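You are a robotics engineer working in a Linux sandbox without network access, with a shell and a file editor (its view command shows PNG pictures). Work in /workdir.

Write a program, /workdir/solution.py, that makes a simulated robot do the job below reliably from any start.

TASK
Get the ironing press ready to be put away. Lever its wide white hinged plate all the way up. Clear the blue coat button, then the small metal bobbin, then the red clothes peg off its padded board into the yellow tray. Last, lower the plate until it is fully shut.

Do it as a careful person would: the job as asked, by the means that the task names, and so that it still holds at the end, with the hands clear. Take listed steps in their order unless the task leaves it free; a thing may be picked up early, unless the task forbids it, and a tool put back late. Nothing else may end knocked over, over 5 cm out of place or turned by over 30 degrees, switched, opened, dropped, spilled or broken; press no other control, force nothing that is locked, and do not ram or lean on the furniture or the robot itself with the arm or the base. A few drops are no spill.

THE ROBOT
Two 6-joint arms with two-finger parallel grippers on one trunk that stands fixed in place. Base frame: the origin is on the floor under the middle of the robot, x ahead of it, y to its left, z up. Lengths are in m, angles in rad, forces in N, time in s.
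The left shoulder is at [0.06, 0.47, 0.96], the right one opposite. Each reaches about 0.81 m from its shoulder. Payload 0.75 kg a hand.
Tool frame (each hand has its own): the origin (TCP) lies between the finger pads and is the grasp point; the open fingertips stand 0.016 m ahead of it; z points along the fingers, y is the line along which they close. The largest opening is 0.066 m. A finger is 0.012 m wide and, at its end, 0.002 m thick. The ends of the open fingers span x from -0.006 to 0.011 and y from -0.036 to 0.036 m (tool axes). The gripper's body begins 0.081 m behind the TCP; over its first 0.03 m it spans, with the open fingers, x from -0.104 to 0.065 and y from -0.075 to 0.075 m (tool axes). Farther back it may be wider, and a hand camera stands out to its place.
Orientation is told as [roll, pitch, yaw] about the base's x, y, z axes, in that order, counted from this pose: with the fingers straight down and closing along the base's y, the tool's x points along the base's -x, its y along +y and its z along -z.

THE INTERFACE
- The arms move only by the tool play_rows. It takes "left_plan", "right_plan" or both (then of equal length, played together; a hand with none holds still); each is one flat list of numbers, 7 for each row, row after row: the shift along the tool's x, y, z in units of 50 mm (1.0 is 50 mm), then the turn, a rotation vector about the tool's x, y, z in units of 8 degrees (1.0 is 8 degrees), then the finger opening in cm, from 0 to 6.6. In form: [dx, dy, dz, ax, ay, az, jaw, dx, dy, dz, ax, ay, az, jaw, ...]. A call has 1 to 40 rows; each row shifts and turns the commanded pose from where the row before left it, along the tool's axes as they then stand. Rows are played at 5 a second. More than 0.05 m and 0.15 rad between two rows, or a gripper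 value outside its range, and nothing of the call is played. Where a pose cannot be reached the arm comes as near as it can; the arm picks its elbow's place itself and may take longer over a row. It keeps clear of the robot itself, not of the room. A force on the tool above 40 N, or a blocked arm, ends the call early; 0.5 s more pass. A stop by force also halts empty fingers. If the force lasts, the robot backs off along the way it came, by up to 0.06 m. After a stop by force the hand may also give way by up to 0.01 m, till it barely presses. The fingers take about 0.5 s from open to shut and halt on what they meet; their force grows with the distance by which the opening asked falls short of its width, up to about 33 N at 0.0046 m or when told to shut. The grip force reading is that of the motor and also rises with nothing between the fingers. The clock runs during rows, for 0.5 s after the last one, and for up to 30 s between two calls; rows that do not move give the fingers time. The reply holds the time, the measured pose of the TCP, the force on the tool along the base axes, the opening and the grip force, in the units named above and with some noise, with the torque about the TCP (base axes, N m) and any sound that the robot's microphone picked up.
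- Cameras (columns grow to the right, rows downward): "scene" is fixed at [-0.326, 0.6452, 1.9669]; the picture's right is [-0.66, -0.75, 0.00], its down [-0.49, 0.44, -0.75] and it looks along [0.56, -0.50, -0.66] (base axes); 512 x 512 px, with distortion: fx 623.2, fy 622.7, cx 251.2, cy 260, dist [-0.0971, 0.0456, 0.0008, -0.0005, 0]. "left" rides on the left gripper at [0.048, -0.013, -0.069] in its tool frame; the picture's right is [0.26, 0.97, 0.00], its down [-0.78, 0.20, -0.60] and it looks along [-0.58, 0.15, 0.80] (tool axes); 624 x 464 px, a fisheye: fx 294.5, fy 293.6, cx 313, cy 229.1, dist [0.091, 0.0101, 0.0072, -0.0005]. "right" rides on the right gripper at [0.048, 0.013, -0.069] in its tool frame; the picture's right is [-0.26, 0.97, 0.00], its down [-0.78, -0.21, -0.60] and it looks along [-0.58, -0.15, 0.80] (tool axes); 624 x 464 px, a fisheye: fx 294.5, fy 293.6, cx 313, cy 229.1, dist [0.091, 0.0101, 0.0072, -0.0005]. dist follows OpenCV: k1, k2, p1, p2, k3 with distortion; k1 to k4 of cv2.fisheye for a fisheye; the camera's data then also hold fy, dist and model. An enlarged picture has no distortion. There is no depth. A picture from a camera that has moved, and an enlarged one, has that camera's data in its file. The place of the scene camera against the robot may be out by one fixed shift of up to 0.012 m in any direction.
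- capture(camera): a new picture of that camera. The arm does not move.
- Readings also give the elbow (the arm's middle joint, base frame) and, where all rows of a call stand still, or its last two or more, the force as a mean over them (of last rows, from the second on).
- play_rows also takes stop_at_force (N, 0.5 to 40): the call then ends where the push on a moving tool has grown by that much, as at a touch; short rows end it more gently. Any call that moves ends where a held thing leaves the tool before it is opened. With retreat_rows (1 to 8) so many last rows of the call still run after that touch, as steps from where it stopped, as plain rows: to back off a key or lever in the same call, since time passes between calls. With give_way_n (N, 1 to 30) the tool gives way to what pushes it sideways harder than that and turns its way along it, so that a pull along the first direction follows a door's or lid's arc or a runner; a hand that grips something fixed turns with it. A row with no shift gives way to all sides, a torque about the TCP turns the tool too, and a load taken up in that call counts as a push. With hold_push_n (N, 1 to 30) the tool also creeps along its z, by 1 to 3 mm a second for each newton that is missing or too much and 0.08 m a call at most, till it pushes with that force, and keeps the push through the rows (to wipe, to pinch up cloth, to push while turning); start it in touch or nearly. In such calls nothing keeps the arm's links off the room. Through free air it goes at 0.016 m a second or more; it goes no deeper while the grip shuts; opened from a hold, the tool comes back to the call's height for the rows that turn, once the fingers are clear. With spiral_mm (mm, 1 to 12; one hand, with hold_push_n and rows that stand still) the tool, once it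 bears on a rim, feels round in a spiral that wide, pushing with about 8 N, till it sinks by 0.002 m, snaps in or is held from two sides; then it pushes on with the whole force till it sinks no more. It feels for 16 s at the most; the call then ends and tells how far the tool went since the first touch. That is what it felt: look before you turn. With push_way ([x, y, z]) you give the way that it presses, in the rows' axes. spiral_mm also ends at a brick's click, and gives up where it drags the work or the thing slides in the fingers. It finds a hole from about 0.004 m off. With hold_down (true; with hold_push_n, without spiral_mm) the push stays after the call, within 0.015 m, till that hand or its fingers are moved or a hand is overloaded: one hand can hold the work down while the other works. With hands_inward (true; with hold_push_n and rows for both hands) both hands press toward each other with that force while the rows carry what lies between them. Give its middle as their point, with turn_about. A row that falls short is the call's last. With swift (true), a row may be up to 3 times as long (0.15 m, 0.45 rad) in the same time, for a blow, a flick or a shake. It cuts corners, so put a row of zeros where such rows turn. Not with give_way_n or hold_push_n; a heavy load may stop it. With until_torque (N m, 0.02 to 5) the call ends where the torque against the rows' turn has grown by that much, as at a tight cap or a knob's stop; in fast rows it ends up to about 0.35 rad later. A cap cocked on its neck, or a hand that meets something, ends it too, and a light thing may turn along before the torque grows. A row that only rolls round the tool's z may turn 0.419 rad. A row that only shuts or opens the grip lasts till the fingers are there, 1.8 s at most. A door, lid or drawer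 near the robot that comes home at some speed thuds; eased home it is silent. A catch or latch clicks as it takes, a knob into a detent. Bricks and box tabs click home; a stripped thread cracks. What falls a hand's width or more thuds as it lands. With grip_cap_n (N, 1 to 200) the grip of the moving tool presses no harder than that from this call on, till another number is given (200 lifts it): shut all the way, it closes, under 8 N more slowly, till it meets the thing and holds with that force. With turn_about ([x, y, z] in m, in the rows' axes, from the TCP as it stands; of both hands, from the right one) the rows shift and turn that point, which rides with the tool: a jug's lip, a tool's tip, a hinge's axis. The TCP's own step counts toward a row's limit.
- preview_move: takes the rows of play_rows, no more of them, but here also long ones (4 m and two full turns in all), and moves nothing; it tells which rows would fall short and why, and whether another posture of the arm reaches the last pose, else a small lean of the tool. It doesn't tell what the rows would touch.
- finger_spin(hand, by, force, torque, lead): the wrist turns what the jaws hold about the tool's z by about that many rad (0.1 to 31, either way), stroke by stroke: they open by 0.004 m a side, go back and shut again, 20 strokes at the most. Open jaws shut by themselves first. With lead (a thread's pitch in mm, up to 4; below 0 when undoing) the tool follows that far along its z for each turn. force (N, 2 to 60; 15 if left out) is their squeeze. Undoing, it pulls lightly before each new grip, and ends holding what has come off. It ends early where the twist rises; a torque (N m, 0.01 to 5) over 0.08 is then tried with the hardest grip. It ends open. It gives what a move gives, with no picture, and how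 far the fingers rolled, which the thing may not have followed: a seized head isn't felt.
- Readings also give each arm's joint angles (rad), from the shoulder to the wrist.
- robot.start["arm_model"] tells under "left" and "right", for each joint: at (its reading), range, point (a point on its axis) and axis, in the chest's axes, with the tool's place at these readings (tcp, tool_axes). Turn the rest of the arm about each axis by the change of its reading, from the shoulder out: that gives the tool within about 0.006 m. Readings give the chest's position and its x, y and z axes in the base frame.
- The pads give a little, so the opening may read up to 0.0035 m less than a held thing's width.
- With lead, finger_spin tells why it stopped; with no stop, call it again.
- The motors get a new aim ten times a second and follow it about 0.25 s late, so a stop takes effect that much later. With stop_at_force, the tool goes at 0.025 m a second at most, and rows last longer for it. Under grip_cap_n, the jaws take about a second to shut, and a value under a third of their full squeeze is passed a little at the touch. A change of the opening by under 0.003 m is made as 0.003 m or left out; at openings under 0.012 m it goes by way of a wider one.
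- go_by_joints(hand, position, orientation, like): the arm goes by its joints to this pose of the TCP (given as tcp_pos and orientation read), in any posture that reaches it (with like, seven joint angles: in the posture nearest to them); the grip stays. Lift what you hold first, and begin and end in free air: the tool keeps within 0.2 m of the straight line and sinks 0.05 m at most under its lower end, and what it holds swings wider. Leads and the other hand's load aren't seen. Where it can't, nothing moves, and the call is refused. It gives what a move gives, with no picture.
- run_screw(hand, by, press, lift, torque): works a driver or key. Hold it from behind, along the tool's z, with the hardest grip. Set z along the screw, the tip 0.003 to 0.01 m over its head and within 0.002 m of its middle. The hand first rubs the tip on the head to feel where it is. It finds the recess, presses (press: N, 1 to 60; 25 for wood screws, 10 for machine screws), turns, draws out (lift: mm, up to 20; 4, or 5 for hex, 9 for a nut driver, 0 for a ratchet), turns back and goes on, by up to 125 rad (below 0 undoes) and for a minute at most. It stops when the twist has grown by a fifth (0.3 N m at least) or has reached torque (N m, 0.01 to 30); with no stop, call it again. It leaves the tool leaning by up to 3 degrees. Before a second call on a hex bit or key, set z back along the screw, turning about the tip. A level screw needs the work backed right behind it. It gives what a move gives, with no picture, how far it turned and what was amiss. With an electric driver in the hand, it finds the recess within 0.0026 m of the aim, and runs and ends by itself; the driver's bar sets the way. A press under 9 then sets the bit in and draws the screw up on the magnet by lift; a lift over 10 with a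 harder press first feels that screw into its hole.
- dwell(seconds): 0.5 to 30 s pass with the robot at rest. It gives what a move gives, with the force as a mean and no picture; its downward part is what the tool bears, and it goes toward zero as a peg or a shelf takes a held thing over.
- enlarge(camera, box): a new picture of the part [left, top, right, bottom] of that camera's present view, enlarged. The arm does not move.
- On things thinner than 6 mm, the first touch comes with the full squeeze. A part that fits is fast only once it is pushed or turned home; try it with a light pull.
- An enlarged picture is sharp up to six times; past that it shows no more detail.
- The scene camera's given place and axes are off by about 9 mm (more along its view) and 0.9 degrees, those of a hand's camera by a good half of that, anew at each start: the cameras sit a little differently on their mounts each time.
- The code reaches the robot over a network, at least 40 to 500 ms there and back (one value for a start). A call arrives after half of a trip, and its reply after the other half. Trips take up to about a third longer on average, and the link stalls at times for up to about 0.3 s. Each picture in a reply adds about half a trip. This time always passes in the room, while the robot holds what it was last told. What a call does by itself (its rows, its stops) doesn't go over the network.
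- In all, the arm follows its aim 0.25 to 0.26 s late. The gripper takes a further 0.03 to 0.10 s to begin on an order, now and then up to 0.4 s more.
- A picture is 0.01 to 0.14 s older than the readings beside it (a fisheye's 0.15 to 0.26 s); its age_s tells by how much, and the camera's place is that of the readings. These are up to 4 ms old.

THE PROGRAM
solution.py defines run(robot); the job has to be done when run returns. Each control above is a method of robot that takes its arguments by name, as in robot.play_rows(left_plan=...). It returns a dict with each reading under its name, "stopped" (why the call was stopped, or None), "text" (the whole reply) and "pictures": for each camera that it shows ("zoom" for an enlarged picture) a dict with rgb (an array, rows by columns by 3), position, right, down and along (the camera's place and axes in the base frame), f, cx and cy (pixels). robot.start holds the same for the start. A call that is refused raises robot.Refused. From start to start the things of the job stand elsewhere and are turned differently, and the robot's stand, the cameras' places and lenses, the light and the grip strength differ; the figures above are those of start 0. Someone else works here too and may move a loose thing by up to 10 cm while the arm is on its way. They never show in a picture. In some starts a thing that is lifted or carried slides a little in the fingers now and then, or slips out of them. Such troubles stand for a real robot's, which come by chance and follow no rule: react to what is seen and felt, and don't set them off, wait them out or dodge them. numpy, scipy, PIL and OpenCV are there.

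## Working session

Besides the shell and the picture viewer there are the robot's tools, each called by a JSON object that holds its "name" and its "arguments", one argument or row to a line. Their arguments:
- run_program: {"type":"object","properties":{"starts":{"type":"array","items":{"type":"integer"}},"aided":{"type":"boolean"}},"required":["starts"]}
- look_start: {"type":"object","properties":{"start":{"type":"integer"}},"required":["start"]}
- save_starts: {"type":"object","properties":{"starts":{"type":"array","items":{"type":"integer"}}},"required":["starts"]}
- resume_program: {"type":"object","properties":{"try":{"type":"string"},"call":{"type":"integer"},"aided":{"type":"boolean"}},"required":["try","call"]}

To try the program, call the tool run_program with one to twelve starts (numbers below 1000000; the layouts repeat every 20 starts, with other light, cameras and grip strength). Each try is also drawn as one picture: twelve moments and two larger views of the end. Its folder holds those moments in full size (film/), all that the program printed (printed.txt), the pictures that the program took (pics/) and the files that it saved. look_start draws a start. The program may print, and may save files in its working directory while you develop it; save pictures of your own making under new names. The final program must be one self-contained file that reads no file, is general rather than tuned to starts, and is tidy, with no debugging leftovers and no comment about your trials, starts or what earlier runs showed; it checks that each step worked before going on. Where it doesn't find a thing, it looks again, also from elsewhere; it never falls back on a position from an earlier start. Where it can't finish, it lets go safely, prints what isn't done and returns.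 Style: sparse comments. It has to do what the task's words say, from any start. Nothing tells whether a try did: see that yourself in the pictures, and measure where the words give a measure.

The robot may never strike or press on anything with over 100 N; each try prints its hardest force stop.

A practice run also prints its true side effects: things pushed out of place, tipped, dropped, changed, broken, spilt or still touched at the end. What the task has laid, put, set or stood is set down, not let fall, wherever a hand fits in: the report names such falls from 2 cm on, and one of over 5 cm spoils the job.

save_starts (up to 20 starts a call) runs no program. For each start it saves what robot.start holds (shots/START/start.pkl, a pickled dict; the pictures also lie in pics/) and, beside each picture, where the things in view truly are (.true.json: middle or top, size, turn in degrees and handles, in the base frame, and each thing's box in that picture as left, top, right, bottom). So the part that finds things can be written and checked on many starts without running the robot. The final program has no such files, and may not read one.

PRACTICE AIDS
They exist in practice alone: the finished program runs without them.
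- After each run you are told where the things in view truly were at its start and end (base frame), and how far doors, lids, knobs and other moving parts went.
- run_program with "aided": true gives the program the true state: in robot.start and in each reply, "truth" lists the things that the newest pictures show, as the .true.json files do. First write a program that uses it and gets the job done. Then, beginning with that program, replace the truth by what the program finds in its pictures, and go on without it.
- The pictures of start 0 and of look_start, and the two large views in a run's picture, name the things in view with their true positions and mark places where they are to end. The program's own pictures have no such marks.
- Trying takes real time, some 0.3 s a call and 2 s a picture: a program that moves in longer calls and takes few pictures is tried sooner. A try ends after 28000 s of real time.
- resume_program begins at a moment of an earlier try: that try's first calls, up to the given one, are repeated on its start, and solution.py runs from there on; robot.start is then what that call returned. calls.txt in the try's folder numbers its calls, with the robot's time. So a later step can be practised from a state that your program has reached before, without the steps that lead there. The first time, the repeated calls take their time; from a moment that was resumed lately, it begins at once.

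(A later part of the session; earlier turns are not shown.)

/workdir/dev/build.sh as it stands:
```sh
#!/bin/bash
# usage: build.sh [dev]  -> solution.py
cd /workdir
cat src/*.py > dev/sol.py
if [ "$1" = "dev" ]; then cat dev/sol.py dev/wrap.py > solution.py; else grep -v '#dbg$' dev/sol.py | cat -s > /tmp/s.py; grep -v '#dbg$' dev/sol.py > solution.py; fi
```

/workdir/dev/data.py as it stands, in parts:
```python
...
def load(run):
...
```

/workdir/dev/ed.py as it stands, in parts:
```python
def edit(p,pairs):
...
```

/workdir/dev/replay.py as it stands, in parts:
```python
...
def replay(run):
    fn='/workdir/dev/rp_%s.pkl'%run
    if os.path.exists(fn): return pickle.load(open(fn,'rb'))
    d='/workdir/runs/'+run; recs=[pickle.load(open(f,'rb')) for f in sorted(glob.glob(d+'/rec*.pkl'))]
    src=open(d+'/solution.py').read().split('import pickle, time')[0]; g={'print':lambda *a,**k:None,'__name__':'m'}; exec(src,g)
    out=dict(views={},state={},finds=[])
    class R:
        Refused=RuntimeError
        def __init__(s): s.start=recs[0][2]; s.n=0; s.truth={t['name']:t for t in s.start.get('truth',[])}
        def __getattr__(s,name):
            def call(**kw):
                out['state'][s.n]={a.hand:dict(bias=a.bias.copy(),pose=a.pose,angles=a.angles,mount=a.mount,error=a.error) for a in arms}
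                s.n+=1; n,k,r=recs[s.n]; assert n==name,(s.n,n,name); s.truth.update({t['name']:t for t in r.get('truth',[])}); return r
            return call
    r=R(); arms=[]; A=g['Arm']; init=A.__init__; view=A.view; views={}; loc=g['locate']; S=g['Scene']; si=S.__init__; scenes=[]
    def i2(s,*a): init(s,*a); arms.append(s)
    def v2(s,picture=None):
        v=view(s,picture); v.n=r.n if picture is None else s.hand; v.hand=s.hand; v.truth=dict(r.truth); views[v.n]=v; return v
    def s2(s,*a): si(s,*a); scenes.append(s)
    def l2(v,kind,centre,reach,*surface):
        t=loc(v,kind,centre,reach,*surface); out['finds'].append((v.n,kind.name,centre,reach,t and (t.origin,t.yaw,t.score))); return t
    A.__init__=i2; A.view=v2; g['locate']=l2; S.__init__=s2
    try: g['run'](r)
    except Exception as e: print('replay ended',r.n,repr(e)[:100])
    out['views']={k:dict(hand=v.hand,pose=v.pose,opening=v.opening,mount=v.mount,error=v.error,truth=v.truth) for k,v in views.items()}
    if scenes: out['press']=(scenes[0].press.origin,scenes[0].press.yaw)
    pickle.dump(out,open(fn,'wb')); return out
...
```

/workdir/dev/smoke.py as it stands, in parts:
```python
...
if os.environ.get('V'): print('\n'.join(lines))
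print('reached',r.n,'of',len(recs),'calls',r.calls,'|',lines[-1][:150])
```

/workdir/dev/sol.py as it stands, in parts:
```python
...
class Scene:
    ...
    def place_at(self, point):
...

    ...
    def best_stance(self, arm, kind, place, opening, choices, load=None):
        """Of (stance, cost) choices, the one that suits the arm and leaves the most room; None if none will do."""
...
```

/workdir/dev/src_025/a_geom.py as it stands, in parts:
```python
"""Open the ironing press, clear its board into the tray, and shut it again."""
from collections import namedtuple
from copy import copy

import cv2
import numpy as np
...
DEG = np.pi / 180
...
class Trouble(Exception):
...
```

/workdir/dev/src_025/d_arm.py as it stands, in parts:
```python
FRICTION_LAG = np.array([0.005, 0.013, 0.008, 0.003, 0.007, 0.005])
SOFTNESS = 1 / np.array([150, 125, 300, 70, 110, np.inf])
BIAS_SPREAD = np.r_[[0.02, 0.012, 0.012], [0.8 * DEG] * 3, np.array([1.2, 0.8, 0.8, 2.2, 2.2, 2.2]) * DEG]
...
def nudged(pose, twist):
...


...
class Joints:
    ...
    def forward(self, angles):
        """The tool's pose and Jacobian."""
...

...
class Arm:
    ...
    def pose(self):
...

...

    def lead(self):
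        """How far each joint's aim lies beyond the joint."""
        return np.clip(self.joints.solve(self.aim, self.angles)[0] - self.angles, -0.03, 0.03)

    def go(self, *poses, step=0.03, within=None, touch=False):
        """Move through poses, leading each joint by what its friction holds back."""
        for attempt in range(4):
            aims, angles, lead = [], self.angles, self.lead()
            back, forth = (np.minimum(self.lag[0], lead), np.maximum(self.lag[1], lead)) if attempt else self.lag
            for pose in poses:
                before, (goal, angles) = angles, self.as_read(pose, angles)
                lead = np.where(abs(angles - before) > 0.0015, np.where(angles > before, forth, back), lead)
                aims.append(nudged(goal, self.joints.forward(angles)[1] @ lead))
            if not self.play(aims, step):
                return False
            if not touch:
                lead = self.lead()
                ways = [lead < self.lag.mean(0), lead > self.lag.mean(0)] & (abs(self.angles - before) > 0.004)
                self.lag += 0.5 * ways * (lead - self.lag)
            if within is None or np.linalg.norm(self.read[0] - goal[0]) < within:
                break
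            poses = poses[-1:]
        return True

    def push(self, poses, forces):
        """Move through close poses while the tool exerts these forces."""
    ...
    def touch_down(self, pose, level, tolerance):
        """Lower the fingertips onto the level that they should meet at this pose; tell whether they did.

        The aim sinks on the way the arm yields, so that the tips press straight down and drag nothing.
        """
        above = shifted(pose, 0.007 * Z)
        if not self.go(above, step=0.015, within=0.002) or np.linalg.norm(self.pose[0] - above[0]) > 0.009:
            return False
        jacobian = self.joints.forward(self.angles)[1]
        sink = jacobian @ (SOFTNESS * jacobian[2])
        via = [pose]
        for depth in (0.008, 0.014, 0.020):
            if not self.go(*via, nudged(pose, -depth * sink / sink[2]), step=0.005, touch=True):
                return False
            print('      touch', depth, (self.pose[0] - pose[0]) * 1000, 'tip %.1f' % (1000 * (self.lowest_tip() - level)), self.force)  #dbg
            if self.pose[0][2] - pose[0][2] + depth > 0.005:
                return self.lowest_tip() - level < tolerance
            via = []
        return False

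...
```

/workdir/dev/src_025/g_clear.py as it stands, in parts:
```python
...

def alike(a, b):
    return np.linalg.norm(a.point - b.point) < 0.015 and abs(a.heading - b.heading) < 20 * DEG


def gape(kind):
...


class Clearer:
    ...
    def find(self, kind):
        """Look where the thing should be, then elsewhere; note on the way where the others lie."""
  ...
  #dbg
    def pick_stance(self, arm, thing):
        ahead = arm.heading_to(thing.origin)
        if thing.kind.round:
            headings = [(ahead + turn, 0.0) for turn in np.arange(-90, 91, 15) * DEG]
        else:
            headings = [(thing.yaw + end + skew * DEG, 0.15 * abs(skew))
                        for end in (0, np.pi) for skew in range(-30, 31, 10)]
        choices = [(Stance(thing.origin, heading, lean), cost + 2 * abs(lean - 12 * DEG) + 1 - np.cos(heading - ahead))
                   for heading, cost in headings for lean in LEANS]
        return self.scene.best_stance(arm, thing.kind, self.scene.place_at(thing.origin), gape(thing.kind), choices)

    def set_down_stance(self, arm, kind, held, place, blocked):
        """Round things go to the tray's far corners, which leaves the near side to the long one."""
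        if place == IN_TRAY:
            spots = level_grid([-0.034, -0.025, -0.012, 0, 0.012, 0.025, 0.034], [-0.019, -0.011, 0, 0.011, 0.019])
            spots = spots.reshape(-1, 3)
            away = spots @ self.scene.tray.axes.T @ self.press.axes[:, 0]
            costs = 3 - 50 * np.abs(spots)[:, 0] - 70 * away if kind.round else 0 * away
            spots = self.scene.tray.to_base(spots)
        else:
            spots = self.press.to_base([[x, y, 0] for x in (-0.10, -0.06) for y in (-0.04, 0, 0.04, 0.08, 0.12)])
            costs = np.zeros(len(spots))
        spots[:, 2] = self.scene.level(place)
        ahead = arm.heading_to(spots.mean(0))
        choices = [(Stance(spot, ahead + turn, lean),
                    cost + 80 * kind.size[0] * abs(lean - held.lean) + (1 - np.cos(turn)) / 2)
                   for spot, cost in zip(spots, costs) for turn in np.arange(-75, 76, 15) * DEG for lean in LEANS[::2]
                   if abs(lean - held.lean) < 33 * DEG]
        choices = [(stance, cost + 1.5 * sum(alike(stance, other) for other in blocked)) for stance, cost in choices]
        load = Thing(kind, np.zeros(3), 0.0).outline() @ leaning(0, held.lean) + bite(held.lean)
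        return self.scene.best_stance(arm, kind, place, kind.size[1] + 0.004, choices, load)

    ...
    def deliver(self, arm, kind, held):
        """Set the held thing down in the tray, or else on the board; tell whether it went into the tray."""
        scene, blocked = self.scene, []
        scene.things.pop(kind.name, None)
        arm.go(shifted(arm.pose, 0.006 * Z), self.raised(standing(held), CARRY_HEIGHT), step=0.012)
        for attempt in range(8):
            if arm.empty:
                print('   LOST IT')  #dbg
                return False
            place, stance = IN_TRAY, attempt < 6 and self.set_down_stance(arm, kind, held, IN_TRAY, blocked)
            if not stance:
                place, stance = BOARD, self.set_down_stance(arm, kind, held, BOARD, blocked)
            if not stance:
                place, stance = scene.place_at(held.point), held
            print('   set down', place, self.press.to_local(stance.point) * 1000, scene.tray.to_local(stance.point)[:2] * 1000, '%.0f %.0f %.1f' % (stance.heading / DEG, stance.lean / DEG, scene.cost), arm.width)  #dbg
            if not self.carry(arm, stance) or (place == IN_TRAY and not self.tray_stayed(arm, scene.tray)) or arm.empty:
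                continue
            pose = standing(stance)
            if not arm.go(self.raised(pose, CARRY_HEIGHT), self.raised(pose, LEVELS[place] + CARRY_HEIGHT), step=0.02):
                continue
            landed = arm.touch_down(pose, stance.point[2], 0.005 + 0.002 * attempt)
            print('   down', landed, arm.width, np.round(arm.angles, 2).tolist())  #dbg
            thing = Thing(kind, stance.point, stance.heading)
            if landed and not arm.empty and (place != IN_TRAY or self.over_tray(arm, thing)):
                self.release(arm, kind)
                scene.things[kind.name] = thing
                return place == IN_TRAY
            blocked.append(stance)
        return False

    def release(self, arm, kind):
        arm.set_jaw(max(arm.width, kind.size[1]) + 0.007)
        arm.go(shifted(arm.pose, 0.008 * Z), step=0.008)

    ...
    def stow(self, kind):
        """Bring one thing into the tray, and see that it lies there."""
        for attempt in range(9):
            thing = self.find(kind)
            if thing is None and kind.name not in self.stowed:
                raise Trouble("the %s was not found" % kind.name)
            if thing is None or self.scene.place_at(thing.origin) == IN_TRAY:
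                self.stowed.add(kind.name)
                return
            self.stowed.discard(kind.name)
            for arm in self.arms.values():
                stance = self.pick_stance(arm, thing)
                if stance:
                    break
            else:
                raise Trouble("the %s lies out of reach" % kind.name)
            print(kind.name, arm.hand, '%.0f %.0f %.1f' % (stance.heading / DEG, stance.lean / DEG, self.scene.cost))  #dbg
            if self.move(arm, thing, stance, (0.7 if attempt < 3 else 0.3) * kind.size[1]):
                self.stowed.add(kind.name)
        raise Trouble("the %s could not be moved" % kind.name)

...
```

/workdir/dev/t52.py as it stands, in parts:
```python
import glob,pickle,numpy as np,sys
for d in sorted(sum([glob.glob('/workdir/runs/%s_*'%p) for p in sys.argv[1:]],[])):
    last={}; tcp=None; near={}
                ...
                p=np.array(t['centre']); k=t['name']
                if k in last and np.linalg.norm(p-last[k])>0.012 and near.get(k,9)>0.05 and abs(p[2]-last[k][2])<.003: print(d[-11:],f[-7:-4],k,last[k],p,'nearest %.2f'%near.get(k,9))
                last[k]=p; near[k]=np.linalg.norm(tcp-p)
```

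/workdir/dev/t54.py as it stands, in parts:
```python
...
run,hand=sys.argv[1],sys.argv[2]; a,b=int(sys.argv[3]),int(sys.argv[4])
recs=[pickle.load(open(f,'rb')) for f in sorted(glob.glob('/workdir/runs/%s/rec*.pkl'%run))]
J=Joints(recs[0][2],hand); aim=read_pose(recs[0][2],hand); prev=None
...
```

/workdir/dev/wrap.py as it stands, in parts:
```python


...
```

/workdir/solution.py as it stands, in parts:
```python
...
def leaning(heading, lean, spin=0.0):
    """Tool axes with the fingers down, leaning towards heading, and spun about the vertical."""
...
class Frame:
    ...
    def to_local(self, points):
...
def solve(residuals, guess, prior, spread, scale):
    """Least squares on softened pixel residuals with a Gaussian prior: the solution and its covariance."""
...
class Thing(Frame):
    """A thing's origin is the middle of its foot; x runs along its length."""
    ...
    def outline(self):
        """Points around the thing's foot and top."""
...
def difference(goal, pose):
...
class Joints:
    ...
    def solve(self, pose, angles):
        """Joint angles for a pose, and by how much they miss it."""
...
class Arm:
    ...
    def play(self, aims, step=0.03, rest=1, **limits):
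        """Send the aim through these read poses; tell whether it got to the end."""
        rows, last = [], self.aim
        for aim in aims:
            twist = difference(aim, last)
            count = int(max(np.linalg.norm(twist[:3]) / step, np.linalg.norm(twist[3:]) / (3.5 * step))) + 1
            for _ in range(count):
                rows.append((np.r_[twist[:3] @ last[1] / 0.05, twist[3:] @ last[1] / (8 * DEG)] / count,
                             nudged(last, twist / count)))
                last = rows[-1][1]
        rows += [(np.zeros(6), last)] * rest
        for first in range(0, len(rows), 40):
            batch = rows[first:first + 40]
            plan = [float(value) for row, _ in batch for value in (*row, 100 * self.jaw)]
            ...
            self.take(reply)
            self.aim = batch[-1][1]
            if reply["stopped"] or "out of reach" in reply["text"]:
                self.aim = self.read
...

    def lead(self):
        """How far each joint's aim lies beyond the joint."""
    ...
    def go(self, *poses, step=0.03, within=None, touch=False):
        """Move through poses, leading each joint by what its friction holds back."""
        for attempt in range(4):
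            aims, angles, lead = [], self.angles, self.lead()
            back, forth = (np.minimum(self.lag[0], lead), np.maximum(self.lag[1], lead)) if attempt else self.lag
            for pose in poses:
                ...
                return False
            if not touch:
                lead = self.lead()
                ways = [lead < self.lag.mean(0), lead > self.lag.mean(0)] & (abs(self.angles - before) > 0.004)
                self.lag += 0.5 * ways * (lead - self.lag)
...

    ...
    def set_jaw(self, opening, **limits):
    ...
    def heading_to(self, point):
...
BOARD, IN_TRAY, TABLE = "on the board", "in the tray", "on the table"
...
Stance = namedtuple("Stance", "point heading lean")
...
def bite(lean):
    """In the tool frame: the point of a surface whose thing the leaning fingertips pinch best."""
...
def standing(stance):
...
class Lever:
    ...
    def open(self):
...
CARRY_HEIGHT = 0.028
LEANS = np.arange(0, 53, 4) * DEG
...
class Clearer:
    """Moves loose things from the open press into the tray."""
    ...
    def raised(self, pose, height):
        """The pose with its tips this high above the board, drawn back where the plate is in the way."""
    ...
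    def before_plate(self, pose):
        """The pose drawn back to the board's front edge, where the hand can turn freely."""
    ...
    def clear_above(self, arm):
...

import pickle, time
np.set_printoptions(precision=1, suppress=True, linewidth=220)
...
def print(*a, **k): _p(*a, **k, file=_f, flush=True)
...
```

```bash
cd /workdir/dev; cat > t55.py <<'EOF'
import sys, glob, pickle, os, numpy as np
from multiprocessing import Pool
def f(d):
    recs=[pickle.load(open(f,'rb')) for f in sorted(glob.glob(d+'/rec*.pkl'))]
    src=open(d+'/solution.py').read().split('import pickle, time')[0]
    src=src.replace("            if not touch:\n","            if not touch:\n                OUT.append((self.robot.n, self.hand, abs(self.angles - START).max(), self.joints.solve(self.aim, self.angles)[0] - self.angles, lead))\n").replace("            aims, angles, lead = [], self.angles, self.lead()\n","            aims, angles, lead = [], self.angles, self.lead(); START = self.angles\n")
    OUT=[]; g={'print':lambda *a,**k:None,'__name__':'m','OUT':OUT}; exec(src,g)
    class R:
        Refused=RuntimeError
        def __init__(s): s.start=recs[0][2]; s.n=0; s.truth={t['name']:t for t in s.start.get('truth',[])}
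        def __getattr__(s,name):
            def call(**kw):
                s.n+=1; n,k,r=recs[s.n]; assert n==name; s.truth.update({t['name']:t for t in r.get('truth',[])}); return r
            return call
    try: g['run'](R())
    except Exception as e: print(d,repr(e))
    ev=min([i for i,r in enumerate(recs) if 'out of reach' in r[2].get('text','')]+[999])
    s=d[-11:]+' event %d'%ev
    for h in ('left','right'):
        L=[(abs(a-b).max(),n,abs(a-b).argmax()) for n,hh,m,a,b in OUT if hh==h and m>0.2 and (n<ev or h=='right')]
        s+=' | %s top '%h+' '.join('%d@%d(j%d)'%(x*1000,n,j) for x,n,j in sorted(L)[::-1][:3])
        s+=' maxraw %d'%(1000*max(abs(a).max() for n,hh,m,a,b in OUT if hh==h and m>0.2 and (n<ev or h=='right')))
    L=[(abs(a-b).max(),n) for n,hh,m,a,b in OUT if hh=='left' and m>0.2 and n>ev]
    return s+' | after '+' '.join('%d'%(x*1000) for x,n in L[:4])
with Pool(4) as P:
    for s in P.map(f,sorted(sum([glob.glob('/workdir/runs/%s_*'%p) for p in sys.argv[1:]],[]))): print(s)
EOF
timeout 570 python t55.py 021 022 024 026
```

```text
021_start14 event 999 | left top 16@62(j5) 16@125(j3) 16@94(j5) maxraw 39 | right top 31@7(j1) 24@40(j0) 18@132(j1) maxraw 35 | after 
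/021_start2 event 999 | left top 25@126(j2) 21@104(j2) 18@47(j2) maxraw 40 | right top 39@42(j0) 34@154(j5) 30@155(j3) maxraw 35 | after 
/021_start5 event 111 | left top 28@85(j1) 15@47(j1) 15@45(j1) maxraw 33 | right top 30@161(j0) 26@44(j3) 24@42(j0) maxraw 35 | after 67 82 103 21
/021_start8 event 999 | left top 30@68(j3) 21@1(j0) 19@110(j3) maxraw 38 | right top 41@146(j5) 30@7(j1) 28@3(j0) maxraw 39 | after 
022_start24 event 999 | left top 19@1(j0) 17@126(j0) 13@44(j1) maxraw 32 | right top 32@128(j5) 28@38(j3) 25@7(j1) maxraw 33 | after 
022_start26 event 999 | left top 21@1(j0) 16@90(j4) 15@47(j4) maxraw 34 | right top 30@130(j0) 30@42(j0) 29@11(j1) maxraw 38 | after 
022_start29 event 999 | left top 24@81(j2) 23@46(j1) 22@1(j0) maxraw 47 | right top 40@41(j5) 38@136(j3) 36@7(j1) maxraw 42 | after 
022_start32 event 999 | left top 16@60(j1) 15@1(j3) 14@62(j3) maxraw 34 | right top 38@7(j1) 31@126(j0) 30@41(j0) maxraw 46 | after 
022_start33 event 999 | left top 23@140(j3) 17@57(j2) 14@55(j2) maxraw 33 | right top 28@7(j1) 28@51(j3) 25@3(j2) maxraw 41 | after 
022_start36 event 999 | left top 16@1(j3) 16@61(j3) 12@43(j2) maxraw 32 | right top 27@7(j1) 24@38(j0) 22@124(j1) maxraw 37 | after 
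024_start45 event 135 | left top 29@80(j1) 18@82(j2) 16@1(j0) maxraw 28 | right top 37@147(j1) 32@43(j0) 31@167(j1) maxraw 36 | after 77 104 171 110
026_start48 event 99 | left top 19@79(j2) 19@45(j2) 18@64(j1) maxraw 40 | right top 36@7(j1) 31@3(j0) 20@41(j3) maxraw 47 | after 74 78 77 98
026_start50 event 999 | left top 17@139(j3) 13@60(j1) 13@1(j1) maxraw 32 | right top 26@3(j0) 25@31(j1) 21@140(j1) maxraw 37 | after 
```

```bash
cd /workdir/dev; python - <<'EOF'
from ed import *
edit('d_arm.py',[
('''FRICTION_LAG = np.array([0.005, 0.013, 0.008, 0.003, 0.007, 0.005])
''','''FRICTION_LAG, MOST_LAG = np.array([0.005, 0.013, 0.008, 0.003, 0.007, 0.005]), 0.04
'''),
('''    def lead(self):
        """How far each joint's aim lies beyond the joint."""
        return np.clip(self.joints.solve(self.aim, self.angles)[0] - self.angles, -0.03, 0.03)
''','''    def lead(self, most=MOST_LAG):
        """How far each joint's aim lies beyond the joint."""
        return np.clip(self.joints.solve(self.aim, self.angles)[0] - self.angles, -most, most)

    def review(self, planned, start, last):
        """After a free move, learn the joints' lag. If that is far from the plan, the robot has another aim."""
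        if abs(self.lead(np.inf) - planned).max() < 0.05:
            lead, middle = self.lead(), self.lag.mean(0)
            ways = [lead < middle, lead > middle] & (abs(self.angles - last) > 0.004)
            self.lag += 0.5 * ways * (lead - self.lag)
        elif abs(self.angles - start).max() > 0.2:
            print('   RESYNC', self.hand, (self.lead(np.inf) - planned) * 1000)  #dbg
            self.aim = nudged(self.read, self.joints.forward(self.angles)[1] @ planned)
'''),
('''            aims, angles, lead = [], self.angles, self.lead()
''','''            aims, start, angles, lead = [], self.angles, self.angles, self.lead()
'''),
('''                lead = self.lead()
                ways = [lead < self.lag.mean(0), lead > self.lag.mean(0)] & (abs(self.angles - before) > 0.004)
                self.lag += 0.5 * ways * (lead - self.lag)
''','''                self.review(lead, start, before)
'''),
('''np.linalg.norm(self.pose[0] - above[0]) > 0.009:
''','''np.linalg.norm(self.pose[0] - above[0]) > 0.009:
            print('      NOT ABOVE', (self.pose[0] - above[0]) * 1000, self.lead(1) * 1000)  #dbg
'''),
])
edit('g_clear.py',[
('''    def release(self, arm, kind):
''','''    def release(self, arm, kind):
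        arm.push([arm.pose], [-2 * Z])
'''),
('''    def pick_stance(self, arm, thing):
''','''    def pick_stance(self, arm, thing, failed):
'''),
('''        return self.scene.best_stance(arm, thing.kind, self.scene.place_at(thing.origin), gape(thing.kind), choices)
''','''        place = self.scene.place_at(thing.origin)
        return self.scene.best_stance(arm, thing.kind, place, gape(thing.kind), shunning(failed, choices))
'''),
('''def alike(a, b):
    return np.linalg.norm(a.point - b.point) < 0.015 and abs(a.heading - b.heading) < 20 * DEG
''','''def shunning(failed, choices):
    """Raise the cost of the stances that are like one that has failed."""
    def alike(a, b):
        return np.linalg.norm(a.point - b.point) < 0.015 and np.cos(a.heading - b.heading) > np.cos(18 * DEG)
    return [(stance, cost + 1.2 * sum(alike(stance, other) for other in failed)) for stance, cost in choices]
'''),
('''        choices = [(stance, cost + 1.5 * sum(alike(stance, other) for other in blocked)) for stance, cost in choices]
''',''),
("kind.size[1] + 0.004, choices, load)","kind.size[1] + 0.004, shunning(failed, choices), load)"),
("def set_down_stance(self, arm, kind, held, place, blocked)","def set_down_stance(self, arm, kind, held, place, failed)"),
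("scene, blocked = self.scene, []","scene, failed = self.scene, []"),
("IN_TRAY, blocked)","IN_TRAY, failed)"),("BOARD, blocked)","BOARD, failed)"),("blocked.append(stance)","failed.append(stance)"),
('''        for attempt in range(9):
            thing = self.find(kind)
''','''        failed = []
        for attempt in count():
            thing = self.find(kind)
'''),
('''            self.stowed.discard(kind.name)
''','''            if attempt == 10:
                raise Trouble("the %s could not be moved" % kind.name)
            self.stowed.discard(kind.name)
'''),
("stance = self.pick_stance(arm, thing)","stance = self.pick_stance(arm, thing, failed)"),
('''                self.stowed.add(kind.name)
        raise Trouble("the %s could not be moved" % kind.name)
''','''                self.stowed.add(kind.name)
            else:
                failed.append(stance)
'''),
])
edit('a_geom.py',[("from copy import copy\n","from copy import copy\nimport itertools\n")])
EOF
cd /workdir; sed -i 's/for attempt in count():/for attempt in itertools.count():/' src/g_clear.py; python - <<'EOF'
s=open('/workdir/src/a_geom.py').read().replace("from collections import namedtuple\nfrom copy import copy\nimport itertools\n","import itertools\nfrom collections import namedtuple\nfrom copy import copy\n"); open('/workdir/src/a_geom.py','w').write(s)
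EOF
bash dev/build.sh dev; cd dev; python smoke.py 021_start14; sed -i 's/>0.012 and near.get(k,9)>0.05/>0.025/' t52.py; python t52.py 008 015 016 017 018 019 021 022 024 026
```

```text
reached 153 of 154 calls 137 | Done: the button, the bobbin and the peg are in the tray, and the press is shut.
/008_start7 048 empty bobbin [0.46  0.11  0.891] [0.486 0.063 0.891] nearest 0.04
/015_start1 082 empty bobbin [0.461 0.06  0.891] [0.55  0.093 0.891] nearest 0.05
/017_start3 093 empty bobbin [0.492 0.062 0.911] [0.383 0.141 0.911] nearest 0.02
/017_start3 122 clothes peg [0.481 0.15  0.913] [0.354 0.14  0.914] nearest 0.02
/018_start7 104 clothes peg [0.429 0.203 0.914] [0.304 0.164 0.916] nearest 0.01
/019_start5 077 empty bobbin [0.51  0.01  0.891] [0.581 0.056 0.891] nearest 0.04
021_start14 116 clothes peg [0.428 0.1   0.914] [0.32  0.125 0.914] nearest 0.01
/021_start8 127 clothes peg [0.479 0.153 0.919] [0.368 0.113 0.92 ] nearest 0.02
022_start29 060 coat button [ 0.521 -0.018  0.901] [0.392 0.146 0.901] nearest 0.02
022_start29 076 empty bobbin [0.51  0.06  0.891] [0.505 0.006 0.891] nearest 0.04
022_start29 097 empty bobbin [0.506 0.006 0.911] [0.385 0.193 0.911] nearest 0.02
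022_start36 108 clothes peg [0.435 0.153 0.915] [0.327 0.165 0.916] nearest 0.01
026_start48 090 empty bobbin [0.512 0.058 0.918] [0.393 0.15  0.916] nearest 0.02
```

```bash
cd /workdir; cat > dev/inject.py <<'EOF'


# dev only: the robot itself stages troubles so that the recovery can be tested
MODES = __MODES__
_rng, _plan = None, {}
_sds, _carry, _deliver = Clearer.set_down_stance, Clearer.carry, Clearer.deliver
def deliver(s, arm, kind, held):
    global _rng
    _rng = _rng or np.random.default_rng(int(abs(s.press.origin[0]) * 1e9) % 100000)
    if kind.name not in _plan:
        _plan[kind.name] = _rng.choice(MODES); print('INJECT', kind.name, _plan[kind.name])
    s._kind = kind
    return _deliver(s, arm, kind, held)
def sds(s, arm, kind, held, place, failed):
    if _plan.get(kind.name) != 'deep': return _sds(s, arm, kind, held, place, failed)
    if place == IN_TRAY: return None
    _plan[kind.name] = None
    for reach in (0.10, 0.10, 0.10, 0.09, 0.08, 0.07):
        a = _rng.uniform(-50, 50) * DEG
        spot = held.point + reach * np.array([np.cos(a), np.sin(a), 0])
        ahead = arm.heading_to(spot)
        ch = [(Stance(spot, ahead + t, l), 80 * kind.size[0] * abs(l - held.lean) + (1 - np.cos(t)) / 2) for t in np.arange(-90, 91, 15) * DEG for l in LEANS if abs(l - held.lean) < 40 * DEG]
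        st = s.scene.best_stance(arm, kind, BOARD, kind.size[1] + 0.004, ch, Thing(kind, np.zeros(3), 0.0).outline() @ leaning(0, held.lean) + bite(held.lean))
        print('INJECT spot', s.press.to_local(spot) * 1000, st is not None)
        if st: return st
    return _sds(s, arm, kind, held, place, failed)
def carry(s, arm, stance):
    if _plan.get(s._kind.name) == 'drop':
        _plan[s._kind.name] = None
        a, b = s.before_plate(s.clear_above(arm)), s.raised(standing(stance), CARRY_HEIGHT)
        f = _rng.uniform(0.0, 1.0); arm.go(s.clear_above(arm), a, nudged(a, f * difference(b, a)), step=0.02)
        print('INJECT drop at', s.press.to_local(arm.pose[0] + arm.pose[1] @ bite(stance.lean)) * 1000)
        arm.set_jaw(0.03); arm.set_jaw(0.0)
    return _carry(s, arm, stance)
Clearer.set_down_stance, Clearer.carry, Clearer.deliver = sds, carry, deliver
EOF
cat > dev/binj.sh <<'EOF'
#!/bin/bash
cd /workdir; bash dev/build.sh dev; sed "s/__MODES__/$1/" dev/inject.py >> solution.py
EOF
bash dev/binj.sh "['deep']"; cd dev; sed -i "s/^print('reached',r.n,'of',len(recs),'calls',r.calls,'|',lines\[-1\]\[:150\])/print('reached',r.n,'of',len(recs),'calls',r.calls,'|',lines and lines[-1][:150])/" smoke.py; mkdir -p /tmp/sm; cd /tmp/sm; timeout 300 python /workdir/dev/smoke.py 021_start14 /workdir/solution.py; grep INJECT log.txt; rm -f rec*.pkl
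```

```text
reached 153 of 154 calls 137 | []
```

```bash
cd /workdir; tail -3 solution.py | cut -c1-100; grep -c . /tmp/sm/log.txt; grep -a "INJECT\|Stopped\|Done" /tmp/sm/log.txt | head; grep -n "MODES" solution.py
```

```text
        arm.set_jaw(0.03); arm.set_jaw(0.0)
    return _carry(s, arm, stance)
Clearer.set_down_stance, Clearer.carry, Clearer.deliver = sds, carry, deliver
151
Done: the button, the bobbin and the peg are in the tray, and the press is shut.
1471:MODES = ['deep']
1478:        _plan[kind.name] = _rng.choice(MODES); print('INJECT', kind.name, _plan[kind.name])
```

```bash
cd /workdir; sed -n 32,75p /tmp/sm/log.txt | cut -c1-140
```

```text
left held 55.6 true 60.0 F [11  9  5] w 0.0499 1.75 bz 0.887
   look: expected 59.7 seen 59.9 true 60.0 tipped 0.01 score 1.59
   view (-0.26, 0.22, 0.16) (np.int64(39), np.float64(1.63906340760886))
      tray [-191.4  198.2  -85. ] 90.0 deg score 0.96 seen 1.00
      blue coat button [-59.1  15.    0. ] 0.92 on the board yaw 0 true [-60.  20.   2.]
      metal bobbin [-67.7  95.7   0. ] 0.80 on the board yaw 0 true [-70. 100.   6.]
      red clothes peg [-82.1 188.2   0. ] 0.74 on the board yaw 87 true [-85. 190.   5.]
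blue coat button left -52 36 0.8
   RESYNC left [-18.2  41.7 -98.9  22.4  48.2 -27.7]
   hover (np.int64(14), np.float64(0.9025834877500831)) [0.93, 0.88, 0.82, -0.05, 0.84, -0.02]
      blue coat button [-58.1   7.5   0. ] 0.78 on the board yaw 0 true [-60.  20.   2.]
      NOT ABOVE [-5.2 11.1  1.2] [  31.9   85.6 -111.3  -61.8  -15.6   63.1]
   view (-0.26, 0.22, 0.16) (np.int64(18), np.float64(1.3594733011569273))
      blue coat button [-56.6   9.    0. ] 0.63 on the board yaw 0 true [-60.  20.   2.]
      metal bobbin None None true [-70. 100.   6.]
      red clothes peg None None true [-85. 190.   5.]
blue coat button left -22 44 1.6
   RESYNC left [    2.9   652.3 -1046.1   -54.4   198.6  -120.7]
   hover (np.int64(33), np.float64(1.2839500610883583)) [1.13, 0.17, 1.88, -0.61, 0.81, 1.07]
      blue coat button None None true [-210.  191.   33.]
   RESYNC left [  78.8 -275.   -15.   188.6  295.3 -195.7]
   view (-0.26, 0.22, 0.16) (np.int64(29), np.float64(2.1075708305039953))
      blue coat button None None true [-210.  191.   33.]
      metal bobbin [-97.1 142.3   0. ] 0.62 on the board yaw 0 true [-70. 100.   6.]
      red clothes peg [-83.3 168.1   0. ] 0.42 on the board yaw 90 true [-85. 190.   5.]
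   view (-0.2, 0.1, 0.14) (np.int64(33), np.float64(0.6241492362078499))
      blue coat button None None true [-210.  191.   33.]
      metal bobbin [-96.6 142.3   0. ] 0.62 on the board yaw 0 true [-70. 100.   6.]
      red clothes peg [-83.3 188.4   0. ] 0.43 on the board yaw -90 true [-85. 190.   5.]
   view (-0.22, 0.28, 0.14) (np.int64(3), np.float64(1.1653470237140544))
      blue coat button None None true [-170.  172.  -79.]
      metal bobbin None None true [-70. 100.   6.]
      red clothes peg None None true [-85. 190.   5.]
      blue coat button [-169.8  163.8  -81. ] 0.71 in the tray yaw 0 true [-170.  172.  -79.]
   view (-0.26, 0.22, 0.16) (np.int64(3), np.float64(1.0780814836362365))
      blue coat button [-170.3  164.3  -81. ] 0.82 in the tray yaw 0 true [-170.  172.  -79.]
      metal bobbin None None true [-70. 100.   6.]
      red clothes peg None None true [-85. 190.   5.]
   view (-0.2, 0.1, 0.14) (np.int64(37), np.float64(2.168806026047511))
      tray [-188.   216.5  -85. ] 90.0 deg score 0.72 seen 0.74
      blue coat button None None true [-171.  177.  -79.]
      metal bobbin [-70.3 112.7   0. ] 0.77 on the board yaw 0 true [-70. 100.   6.]
      red clothes peg [-86.4 200.4   0. ] 0.66 on the board yaw -89 true [-85. 190.   5.]
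metal bobbin left -47 16 0.1
```

```bash
cd /tmp/sm; timeout 500 python /workdir/dev/smoke.py 026_start50 /workdir/solution.py; grep -a "INJECT\|Stopped\|Done\|set down" log.txt | cut -c1-120 | head; rm -f rec*.pkl
```

```text
reached 139 of 161 calls 247 | []
INJECT blue coat button deep
INJECT spot [37.9 29.8  0. ] True
   set down on the board [37.9 29.8  0. ] [-172.5 -225.4] -8 52 1.8 0.0203
   set down in the tray [-168.4  177.6  -81. ] [-25. -19.] -8 24 0.8 0.0287
   set down in the tray [-180.6  182.4  -81. ] [-25. -19.] -8 24 0.8 0.0294
   set down in the tray [-173.6  180.6  -81. ] [-25. -19.] -8 24 0.8 0.0661
   set down in the tray [-173.6  230.6  -81. ] [ 25. -19.] -8 16 0.9 0.0199
   set down in the tray [-181.9  236.1  -81. ] [ 25. -19.] -8 16 0.9 0.028
   set down on the board [-60.  40.   0.] [-169.5 -134.6] -44 24 0.0 0.0658
   set down on the board [-100.   40.    0.] [-169.5  -94.6] -44 24 0.0 0.0462
```

{"name": "run_program", "arguments": {
  "starts": [48,47,45,51],
  "aided": true
}}

```text
start 48: the program ran to its end; ended at 428 s after 263 calls; force stops 0; side effects: none; picture: runs/027_start48/film.png
truly, at the start (base frame, m): ironing press plate middle [0.59, -0.04, 0.998], turned to 25.0 degrees (shut 0.0, open 60.0); coat button middle [0.52, -0.02, 0.887], turned 90.0 degrees; battery tray middle [0.376, 0.127, 0.811], turned 91.0 degrees; empty bobbin middle [0.51, 0.06, 0.891], turned 90.0 degrees; clothes peg middle [0.495, 0.15, 0.89], turned 90.0 degrees; sewing machine stitch dial middle [0.548, 0.53, 1.0], turned to 0.0 degrees (shut 0.0, open 180.0); sewing machine handwheel middle [0.62, 0.468, 1.02], turned to 0.0 degrees (shut 0.0, open 360.0); red thread spool middle [0.64, 0.53, 1.106], turned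 90.0 degrees; sewing machine run switch middle [0.547, 0.53, 0.905], turned to -0.0 degrees (shut 0.0, open 50.0); bobbin winder spindle middle [0.63, 0.65, 1.083], turned to 0.0 degrees (shut 0.0, open 360.0); sewing machine winder switch middle [0.62, 0.71, 1.093], turned to -0.0 degrees (shut 0.0, open 50.0); sewing machine middle [0.595, 0.71, 0.97], turned -90.0 degrees
truly, at the end (base frame, m): ironing press plate middle [0.586, -0.04, 0.921], turned to -0.0 degrees (shut 0.0, open 60.0); coat button middle [0.397, 0.103, 0.806], turned 92.0 degrees; battery tray middle [0.376, 0.137, 0.811], turned 93.0 degrees; empty bobbin middle [0.39, 0.163, 0.81], turned 127.0 degrees; clothes peg middle [0.378, 0.124, 0.809], turned -151.0 degrees
truly, parts that move: ironing press plate turns from 0 (shut) to 60 (open) degrees: 25 at the start, -0 to 60 on the way, -0 at the end; sewing machine stitch dial turns from 0 (shut) to 180 (open) degrees: 0 at the start, 0 to 0 on the way, 0 at the end; sewing machine handwheel turns from 0 (shut) to 360 (open) degrees: 0 at the start, 0 to 0 on the way, 0 at the end; sewing machine run switch turns from 0 (shut) to 50 (open) degrees: -0 at the start, -0 to -0 on the way, -0 at the end; bobbin winder spindle turns from 0 (shut) to 360 (open) degrees: 0 at the start, 0 to 0 on the way, 0 at the end; sewing machine winder switch turns from 0 (shut) to 50 (open) degrees: -0 at the start, -0 to -0 on the way, -0 at the end; ironing press heating shoe turns from -2 (shut) to 2 (open) degrees: 0.7 at the start, 0 to 1.2 on the way, 0 at the end; right sewing drawer slides from 0 (shut) to 320 (open) mm: 0 at the start, 0 to 0 on the way, 0 at the end

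start 47: the program ran to its end; ended at 373 s after 227 calls; force stops 0; side effects: none; picture: runs/027_start47/film.png
truly, at the start (base frame, m): ironing press plate middle [0.54, 0.01, 0.998], turned to 25.0 degrees (shut 0.0, open 60.0); coat button middle [0.47, 0.03, 0.887], turned 90.0 degrees; battery tray middle [0.318, 0.179, 0.811], turned 91.0 degrees; empty bobbin middle [0.46, 0.11, 0.891], turned 90.0 degrees; clothes peg middle [0.445, 0.2, 0.89], turned 90.0 degrees; sewing machine stitch dial middle [0.498, 0.58, 1.0], turned to 0.0 degrees (shut 0.0, open 180.0); sewing machine handwheel middle [0.57, 0.518, 1.02], turned to 0.0 degrees (shut 0.0, open 360.0); red thread spool middle [0.59, 0.58, 1.106], turned 90.0 degrees; sewing machine run switch middle [0.497, 0.58, 0.905], turned to -0.0 degrees (shut 0.0, open 50.0); sewing machine middle [0.545, 0.76, 0.97], turned -90.0 degrees
truly, at the end (base frame, m): ironing press plate middle [0.536, 0.01, 0.921], turned to -0.0 degrees (shut 0.0, open 60.0); coat button middle [0.333, 0.147, 0.806], turned 90.0 degrees; battery tray middle [0.318, 0.18, 0.811], turned 91.0 degrees; empty bobbin middle [0.332, 0.206, 0.81], turned 97.0 degrees; clothes peg middle [0.319, 0.174, 0.809], turned -179.0 degrees; ironing press heat dial middle [0.427, 0.14, 0.834], turned to 0.0 degrees (shut 0.0, open 180.0)
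truly, parts that move: ironing press plate turns from 0 (shut) to 60 (open) degrees: 25 at the start, -0 to 60 on the way, -0 at the end; sewing machine stitch dial turns from 0 (shut) to 180 (open) degrees: 0 at the start, 0 to 0 on the way, 0 at the end; sewing machine handwheel turns from 0 (shut) to 360 (open) degrees: 0 at the start, 0 to 0 on the way, 0 at the end; sewing machine run switch turns from 0 (shut) to 50 (open) degrees: -0 at the start, -0 to -0 on the way, -0 at the end; ironing press heating shoe turns from -2 (shut) to 2 (open) degrees: 0.7 at the start, -0 to 1.2 on the way, -0 at the end; ironing press heat dial turns from 0 (shut) to 180 (open) degrees: 0 at the start, 0 to 0 on the way, 0 at the end; right sewing drawer slides from 0 (shut) to 320 (open) mm: 0 at the start, 0 to 0 on the way, 0 at the end

start 45: the program ran to its end; ended at 464 s after 267 calls; force stops 1, the hardest at 40 N; side effects: button was dropped, not set down; coat button was let fall 10 cm into its place; picture: runs/027_start45/film.png
truly, at the start (base frame, m): ironing press plate middle [0.59, -0.09, 0.998], turned to 25.0 degrees (shut 0.0, open 60.0); coat button middle [0.52, -0.07, 0.887], turned 90.0 degrees; battery tray middle [0.374, 0.211, 0.811], turned -88.0 degrees; empty bobbin middle [0.51, 0.01, 0.891], turned 90.0 degrees; clothes peg middle [0.495, 0.1, 0.89], turned 90.0 degrees; sewing machine stitch dial middle [0.548, 0.48, 1.0], turned to 0.0 degrees (shut 0.0, open 180.0); red thread spool middle [0.64, 0.48, 1.106], turned 90.0 degrees; sewing machine handwheel middle [0.62, 0.418, 1.02], turned to 0.0 degrees (shut 0.0, open 360.0); sewing machine run switch middle [0.547, 0.48, 0.905], turned to -0.0 degrees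 (shut 0.0, open 50.0); bobbin winder spindle middle [0.63, 0.6, 1.083], turned to 0.0 degrees (shut 0.0, open 360.0); sewing machine winder switch middle [0.62, 0.66, 1.093], turned to -0.0 degrees (shut 0.0, open 50.0); sewing machine middle [0.595, 0.66, 0.97], turned -90.0 degrees
truly, at the end (base frame, m): ironing press plate middle [0.586, -0.09, 0.921], turned to -0.0 degrees (shut 0.0, open 60.0); coat button middle [0.396, 0.187, 0.806], turned -174.0 degrees; battery tray middle [0.372, 0.214, 0.811], turned -88.0 degrees; empty bobbin middle [0.391, 0.244, 0.81], turned -168.0 degrees; clothes peg middle [0.357, 0.219, 0.809], turned 83.0 degrees
truly, parts that move: ironing press plate turns from 0 (shut) to 60 (open) degrees: 25 at the start, -0 to 60 on the way, -0 at the end; sewing machine stitch dial turns from 0 (shut) to 180 (open) degrees: 0 at the start, 0 to 0 on the way, 0 at the end; sewing machine handwheel turns from 0 (shut) to 360 (open) degrees: 0 at the start, 0 to 0 on the way, 0 at the end; sewing machine run switch turns from 0 (shut) to 50 (open) degrees: -0 at the start, -0 to -0 on the way, -0 at the end; bobbin winder spindle turns from 0 (shut) to 360 (open) degrees: 0 at the start, 0 to 0 on the way, 0 at the end; sewing machine winder switch turns from 0 (shut) to 50 (open) degrees: -0 at the start, -0 to -0 on the way, -0 at the end; ironing press heating shoe turns from -2 (shut) to 2 (open) degrees: 0.7 at the start, 0 to 1.2 on the way, 0 at the end; ironing press heat dial turns from 0 (shut) to 180 (open) degrees: 0 at the start, 0 to 0 on the way, 0 at the end

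start 51: the program ran to its end; ended at 135 s after 80 calls; force stops 0; side effects: none; picture: runs/027_start51/film.png
truly, at the start (base frame, m): ironing press plate middle [0.54, -0.09, 0.998], turned to 25.0 degrees (shut 0.0, open 60.0); coat button middle [0.47, -0.07, 0.887], turned 90.0 degrees; battery tray middle [0.34, 0.11, 0.811], turned 90.0 degrees; empty bobbin middle [0.46, 0.01, 0.891], turned 90.0 degrees; clothes peg middle [0.445, 0.1, 0.89], turned 90.0 degrees; sewing machine stitch dial middle [0.498, 0.48, 1.0], turned to 0.0 degrees (shut 0.0, open 180.0); red thread spool middle [0.59, 0.48, 1.106], turned 90.0 degrees; sewing machine handwheel middle [0.57, 0.418, 1.02], turned to 0.0 degrees (shut 0.0, open 360.0); bobbin winder spindle middle [0.58, 0.6, 1.083], turned to 0.0 degrees (shut 0.0, open 360.0); sewing machine run switch middle [0.497, 0.48, 0.905], turned to -0.0 degrees (shut 0.0, open 50.0); sewing machine winder switch middle [0.57, 0.66, 1.093], turned to -0.0 degrees (shut 0.0, open 50.0); sewing machine middle [0.545, 0.66, 0.97], turned -90.0 degrees
truly, at the end (base frame, m): ironing press plate middle [0.598, -0.09, 1.086], turned to 59.7 degrees (shut 0.0, open 60.0); coat button middle [0.618, -0.067, 0.887], turned 102.0 degrees; battery tray middle [0.34, 0.11, 0.811], turned 90.0 degrees; empty bobbin middle [0.46, 0.01, 0.891], turned 90.0 degrees; clothes peg middle [0.445, 0.1, 0.89], turned 90.0 degrees; ironing press heat dial middle [0.427, 0.04, 0.834], turned to 0.0 degrees (shut 0.0, open 180.0); ironing press heating shoe middle [0.569, -0.09, 1.076], turned to 1.2 degrees (shut -2.0, open 2.0); sewing machine handwheel middle [0.57, 0.418, 1.02], turned to 0.0 degrees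 (shut 0.0, open 360.0); sewing machine stitch dial middle [0.498, 0.48, 1.0], turned to 0.0 degrees (shut 0.0, open 180.0); ironing press middle [0.57, -0.09, 0.875], turned -90.0 degrees; sewing machine run switch middle [0.497, 0.48, 0.905], turned to -0.0 degrees (shut 0.0, open 50.0); right sewing drawer middle [0.456, -0.05, 0.684], slid to 0.0 (shut 0.0, open 0.32)
truly, parts that move: ironing press plate turns from 0 (shut) to 60 (open) degrees: 25 at the start, 24.4 to 60 on the way, 59.7 at the end; sewing machine stitch dial turns from 0 (shut) to 180 (open) degrees: 0 at the start, 0 to 0 on the way, 0 at the end; sewing machine handwheel turns from 0 (shut) to 360 (open) degrees: 0 at the start, 0 to 0 on the way, 0 at the end; bobbin winder spindle turns from 0 (shut) to 360 (open) degrees: 0 at the start, 0 to 0 on the way, 0 at the end; sewing machine run switch turns from 0 (shut) to 50 (open) degrees: -0 at the start, -0 to -0 on the way, -0 at the end; sewing machine winder switch turns from 0 (shut) to 50 (open) degrees: -0 at the start, -0 to -0 on the way, -0 at the end; ironing press heat dial turns from 0 (shut) to 180 (open) degrees: 0 at the start, 0 to 0 on the way, 0 at the end; ironing press heating shoe turns from -2 (shut) to 2 (open) degrees: 0.7 at the start, 0.5 to 1.2 on the way, 1.2 at the end
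```

```bash
cd /workdir; cat > dev/s3.sh <<'EOF'
#!/bin/bash
grep -a "INJECT\|STOP\|RESYNC\|NOT ABOVE\|LOST\|set down\|   down \|landed\|width\|^blue\|^metal\|^red\|Stopped\|Done" /workdir/runs/$1/log.txt | cut -c1-${2:-110}
EOF
for s in 51 45; do echo == $s; bash dev/s3.sh 027_start$s; done; tail -12 runs/027_start51/log.txt | cut -c1-140; for s in 48 47; do echo == $s;  bash dev/s3.sh 027_start$s | grep -v "landed\|   down True"; done
```

```text
== 51
blue coat button left -53 40 1.0
   landed: along -5.0 across -1.7 miss [0.9 0.  0. ]
   landed: along 0.1 across -1.5 miss [0.7 1.5 0. ]
   width 0.0203
INJECT blue coat button deep
INJECT spot [ 13.2 -42.2   0. ] False
INJECT spot [27.5 68.2  0. ] True
   set down on the board [27.5 68.2  0. ] [-131.3 -216. ] -30 48 2.0 0.0203
   down True 0.0204 [0.87, 0.87, 0.95, -0.52, 0.58, 0.67]
blue coat button left -45 52 3.6
Stopped because the blue coat button lies out of reach. Not done: put the blue coat button into the tray; put 
== 45
  [36] STOP stopped in row 3 (right hand): the force on the tool passed its limit at 40 N (the readings are fr
blue coat button left -50 48 1.6
   landed: along -2.1 across 0.7 miss [-1.6 -1.6  0. ]
   width 0.0203
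INJECT blue coat button deep
INJECT spot [ 17.4 -46.5   0. ] False
INJECT spot [40.1 45.3  0. ] False
INJECT spot [10.9 94.2  0. ] True
   set down on the board [10.9 94.2  0. ] [215.9 208.9] -42 48 1.0 0.0203
   down True 0.0203 [0.73, 0.85, 0.98, -0.04, 0.46, 0.05]
blue coat button left -42 44 2.1
   landed: along -4.0 across -2.0 miss [0.8 0.9 0. ]
   landed: along -0.1 across -1.4 miss [1.1 1.  0. ]
   width 0.0203
   set down in the tray [-186.5  335.9  -81. ] [-34.  19.] 36 32 1.2 0.0203
  [86] STOP stopped in row 18 (left hand): the held thing left the tool; the commanded pose is now the measure
   LOST IT
blue coat button left -54 12 0.0
   landed: along 1.9 across 0.6 miss [-2.5  0.7  0. ]
   width 0.0203
   set down in the tray [-184.2  278.1  -81. ] [25. 19.] -39 16 0.5 0.0203
  [107] STOP stopped in row 7 (left hand): the held thing left the tool; the commanded pose is now the measure
   LOST IT
metal bobbin left -46 28 0.6
   landed: along 0.9 across -2.1 miss [-0.1  1.1  0. ]
   width 0.0203
INJECT metal bobbin deep
INJECT spot [ 25.7 136.3   0. ] True
   set down on the board [ 25.7 136.3   0. ] [169.1 226.5] -23 48 1.8 0.0199
   down True 0.0199 [0.74, 0.8, 1.07, -0.52, 0.51, 0.7]
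metal bobbin left -23 48 2.5
metal bobbin left -53 52 3.2
   landed: along -0.8 across -1.7 miss [0.8 0.9 0. ]
   width 0.0189
   set down in the tray [-185.2  335.9  -81. ] [-34.  19.] 36 32 1.4 0.0189
   down True 0.0189 [0.87, 0.42, 1.97, -0.77, 0.86, 2.05]
red clothes peg left 270 12 0.6
   landed: along -0.9 across -1.5 miss [ 2.  -0.4  0. ]
   width 0.0133
INJECT red clothes peg deep
INJECT spot [ -9.  254.5   0. ] True
   set down on the board [ -9.  254.5   0. ] [ 55.1 195.5] -1 32 2.8 0.0133
   down True 0.0133 [0.65, 0.61, 1.29, -0.44, 0.81, 0.87]
red clothes peg left 0 28 1.0
red clothes peg left -4 40 1.5
   landed: along -1.9 across 1.1 miss [ 1.4 -0.6  0. ]
   width 0.0133
   set down in the tray [-224.4  303.5  -81. ] [ -0. -19.] -99 40 2.1 0.0133
   set down in the tray [-225.8  311.6  -81. ] [ -0. -19.] -98 40 2.1 0.0133
   down True 0.0133 [0.37, 0.36, 2.16, 1.1, 0.78, -2.23]
Done: the button, the bobbin and the peg are in the tray, and the press is shut.
      blue coat button [34.1 62.   0. ] 0.95 on the board yaw 0 true [32. 63.  2.]
      metal bobbin [-67.4  99.5   0. ] 0.81 on the board yaw 0 true [-70. 100.   6.]
      red clothes peg [-85.1 189.4   0. ] 0.70 on the board yaw 90 true [-85. 190.   5.]
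blue coat button left -45 52 3.6
   hover (np.int64(8), np.float64(0.37032860721351146)) [0.82, 0.74, 1.12, -0.16, 0.36, 0.17]
      blue coat button None None true [88. 23.  2.]
   view (-0.26, 0.22, 0.16) (np.int64(45), np.float64(0.22256376288889707))
      tray [-187.7  200.4  -85. ] 87.6 deg score 0.95 seen 1.00
      blue coat button [89.9 21.6  0. ] 0.90 on the board yaw 0 true [88. 23.  2.]
      metal bobbin [-67.2  99.5   0. ] 0.77 on the board yaw 0 true [-70. 100.   6.]
      red clothes peg [-83.6 189.4   0. ] 0.72 on the board yaw 85 true [-85. 190.   5.]
Stopped because the blue coat button lies out of reach. Not done: put the blue coat button into the tray; put the metal bobbin into the tray
== 48
blue coat button left -47 36 0.8
blue coat button left -49 20 0.3
   width 0.0205
INJECT blue coat button deep
INJECT spot [-37.8 116.6   0. ] True
   set down on the board [-37.8 116.6   0. ] [ -55.2 -164.2] 6 32 1.6 0.0205
blue coat button left 5 32 1.4
   width 0.0203
   set down in the tray [-182.3  134.2  -81. ] [-34. -19.] -47 24 0.6 0.0203
metal bobbin left -42 20 0.3
   width 0.02
INJECT metal bobbin deep
INJECT spot [16.3 50.5  0. ] True
   set down on the board [16.3 50.5  0. ] [-132.1 -209.2] -41 48 1.2 0.02
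metal bobbin left -41 48 1.7
   width 0.0187
   set down in the tray [-180.6  197.5  -81. ] [ 25. -19.] 13 32 1.6 0.019
red clothes peg left 270 12 0.6
   width 0.013
INJECT red clothes peg deep
INJECT spot [ -1.  137.5   0. ] True
   set down on the board [ -1.  137.5   0. ] [ -50.8 -198.1] -6 36 3.2 0.013
red clothes peg left -5 40 1.6
   width 0.0133
   set down in the tray [-200.9  165.8  -81. ] [-12.   0.] 29 40 2.4 0.013
Done: the button, the bobbin and the peg are in the tray, and the press is shut.
== 47
blue coat button left -46 20 0.3
   width 0.0205
INJECT blue coat button deep
INJECT spot [19.8 82.2  0. ] True
   set down on the board [19.8 82.2  0. ] [ -87.8 -231.3] -8 44 1.6 0.0204
blue coat button left -7 44 2.7
   width 0.0204
   set down in the tray [-192.1  135.6  -81. ] [-34. -19.] -47 16 1.1 0.0204
metal bobbin left -41 16 0.1
   width 0.0201
INJECT metal bobbin deep
INJECT spot [26.1 69.6  0. ] True
   set down on the board [26.1 69.6  0. ] [-107.2 -235.6] -8 48 1.8 0.02
metal bobbin left -8 48 2.2
   width 0.0188
   set down in the tray [-193.5  195.9  -81. ] [ 25. -19.] -17 16 1.6 0.0187
red clothes peg left 270 12 0.7
   width 0.0132
INJECT red clothes peg deep
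INJECT spot [  2.3 243.    0. ] True
   set down on the board [  2.3 243.    0. ] [  68.  -214.6] 5 40 3.6 0.0132
red clothes peg left 0 44 1.8
   width 0.0132
   set down in the tray [-211.9  169.2  -81. ] [0. 0.] -2 40 2.8 0.0131
Done: the button, the bobbin and the peg are in the tray, and the press is shut.
```

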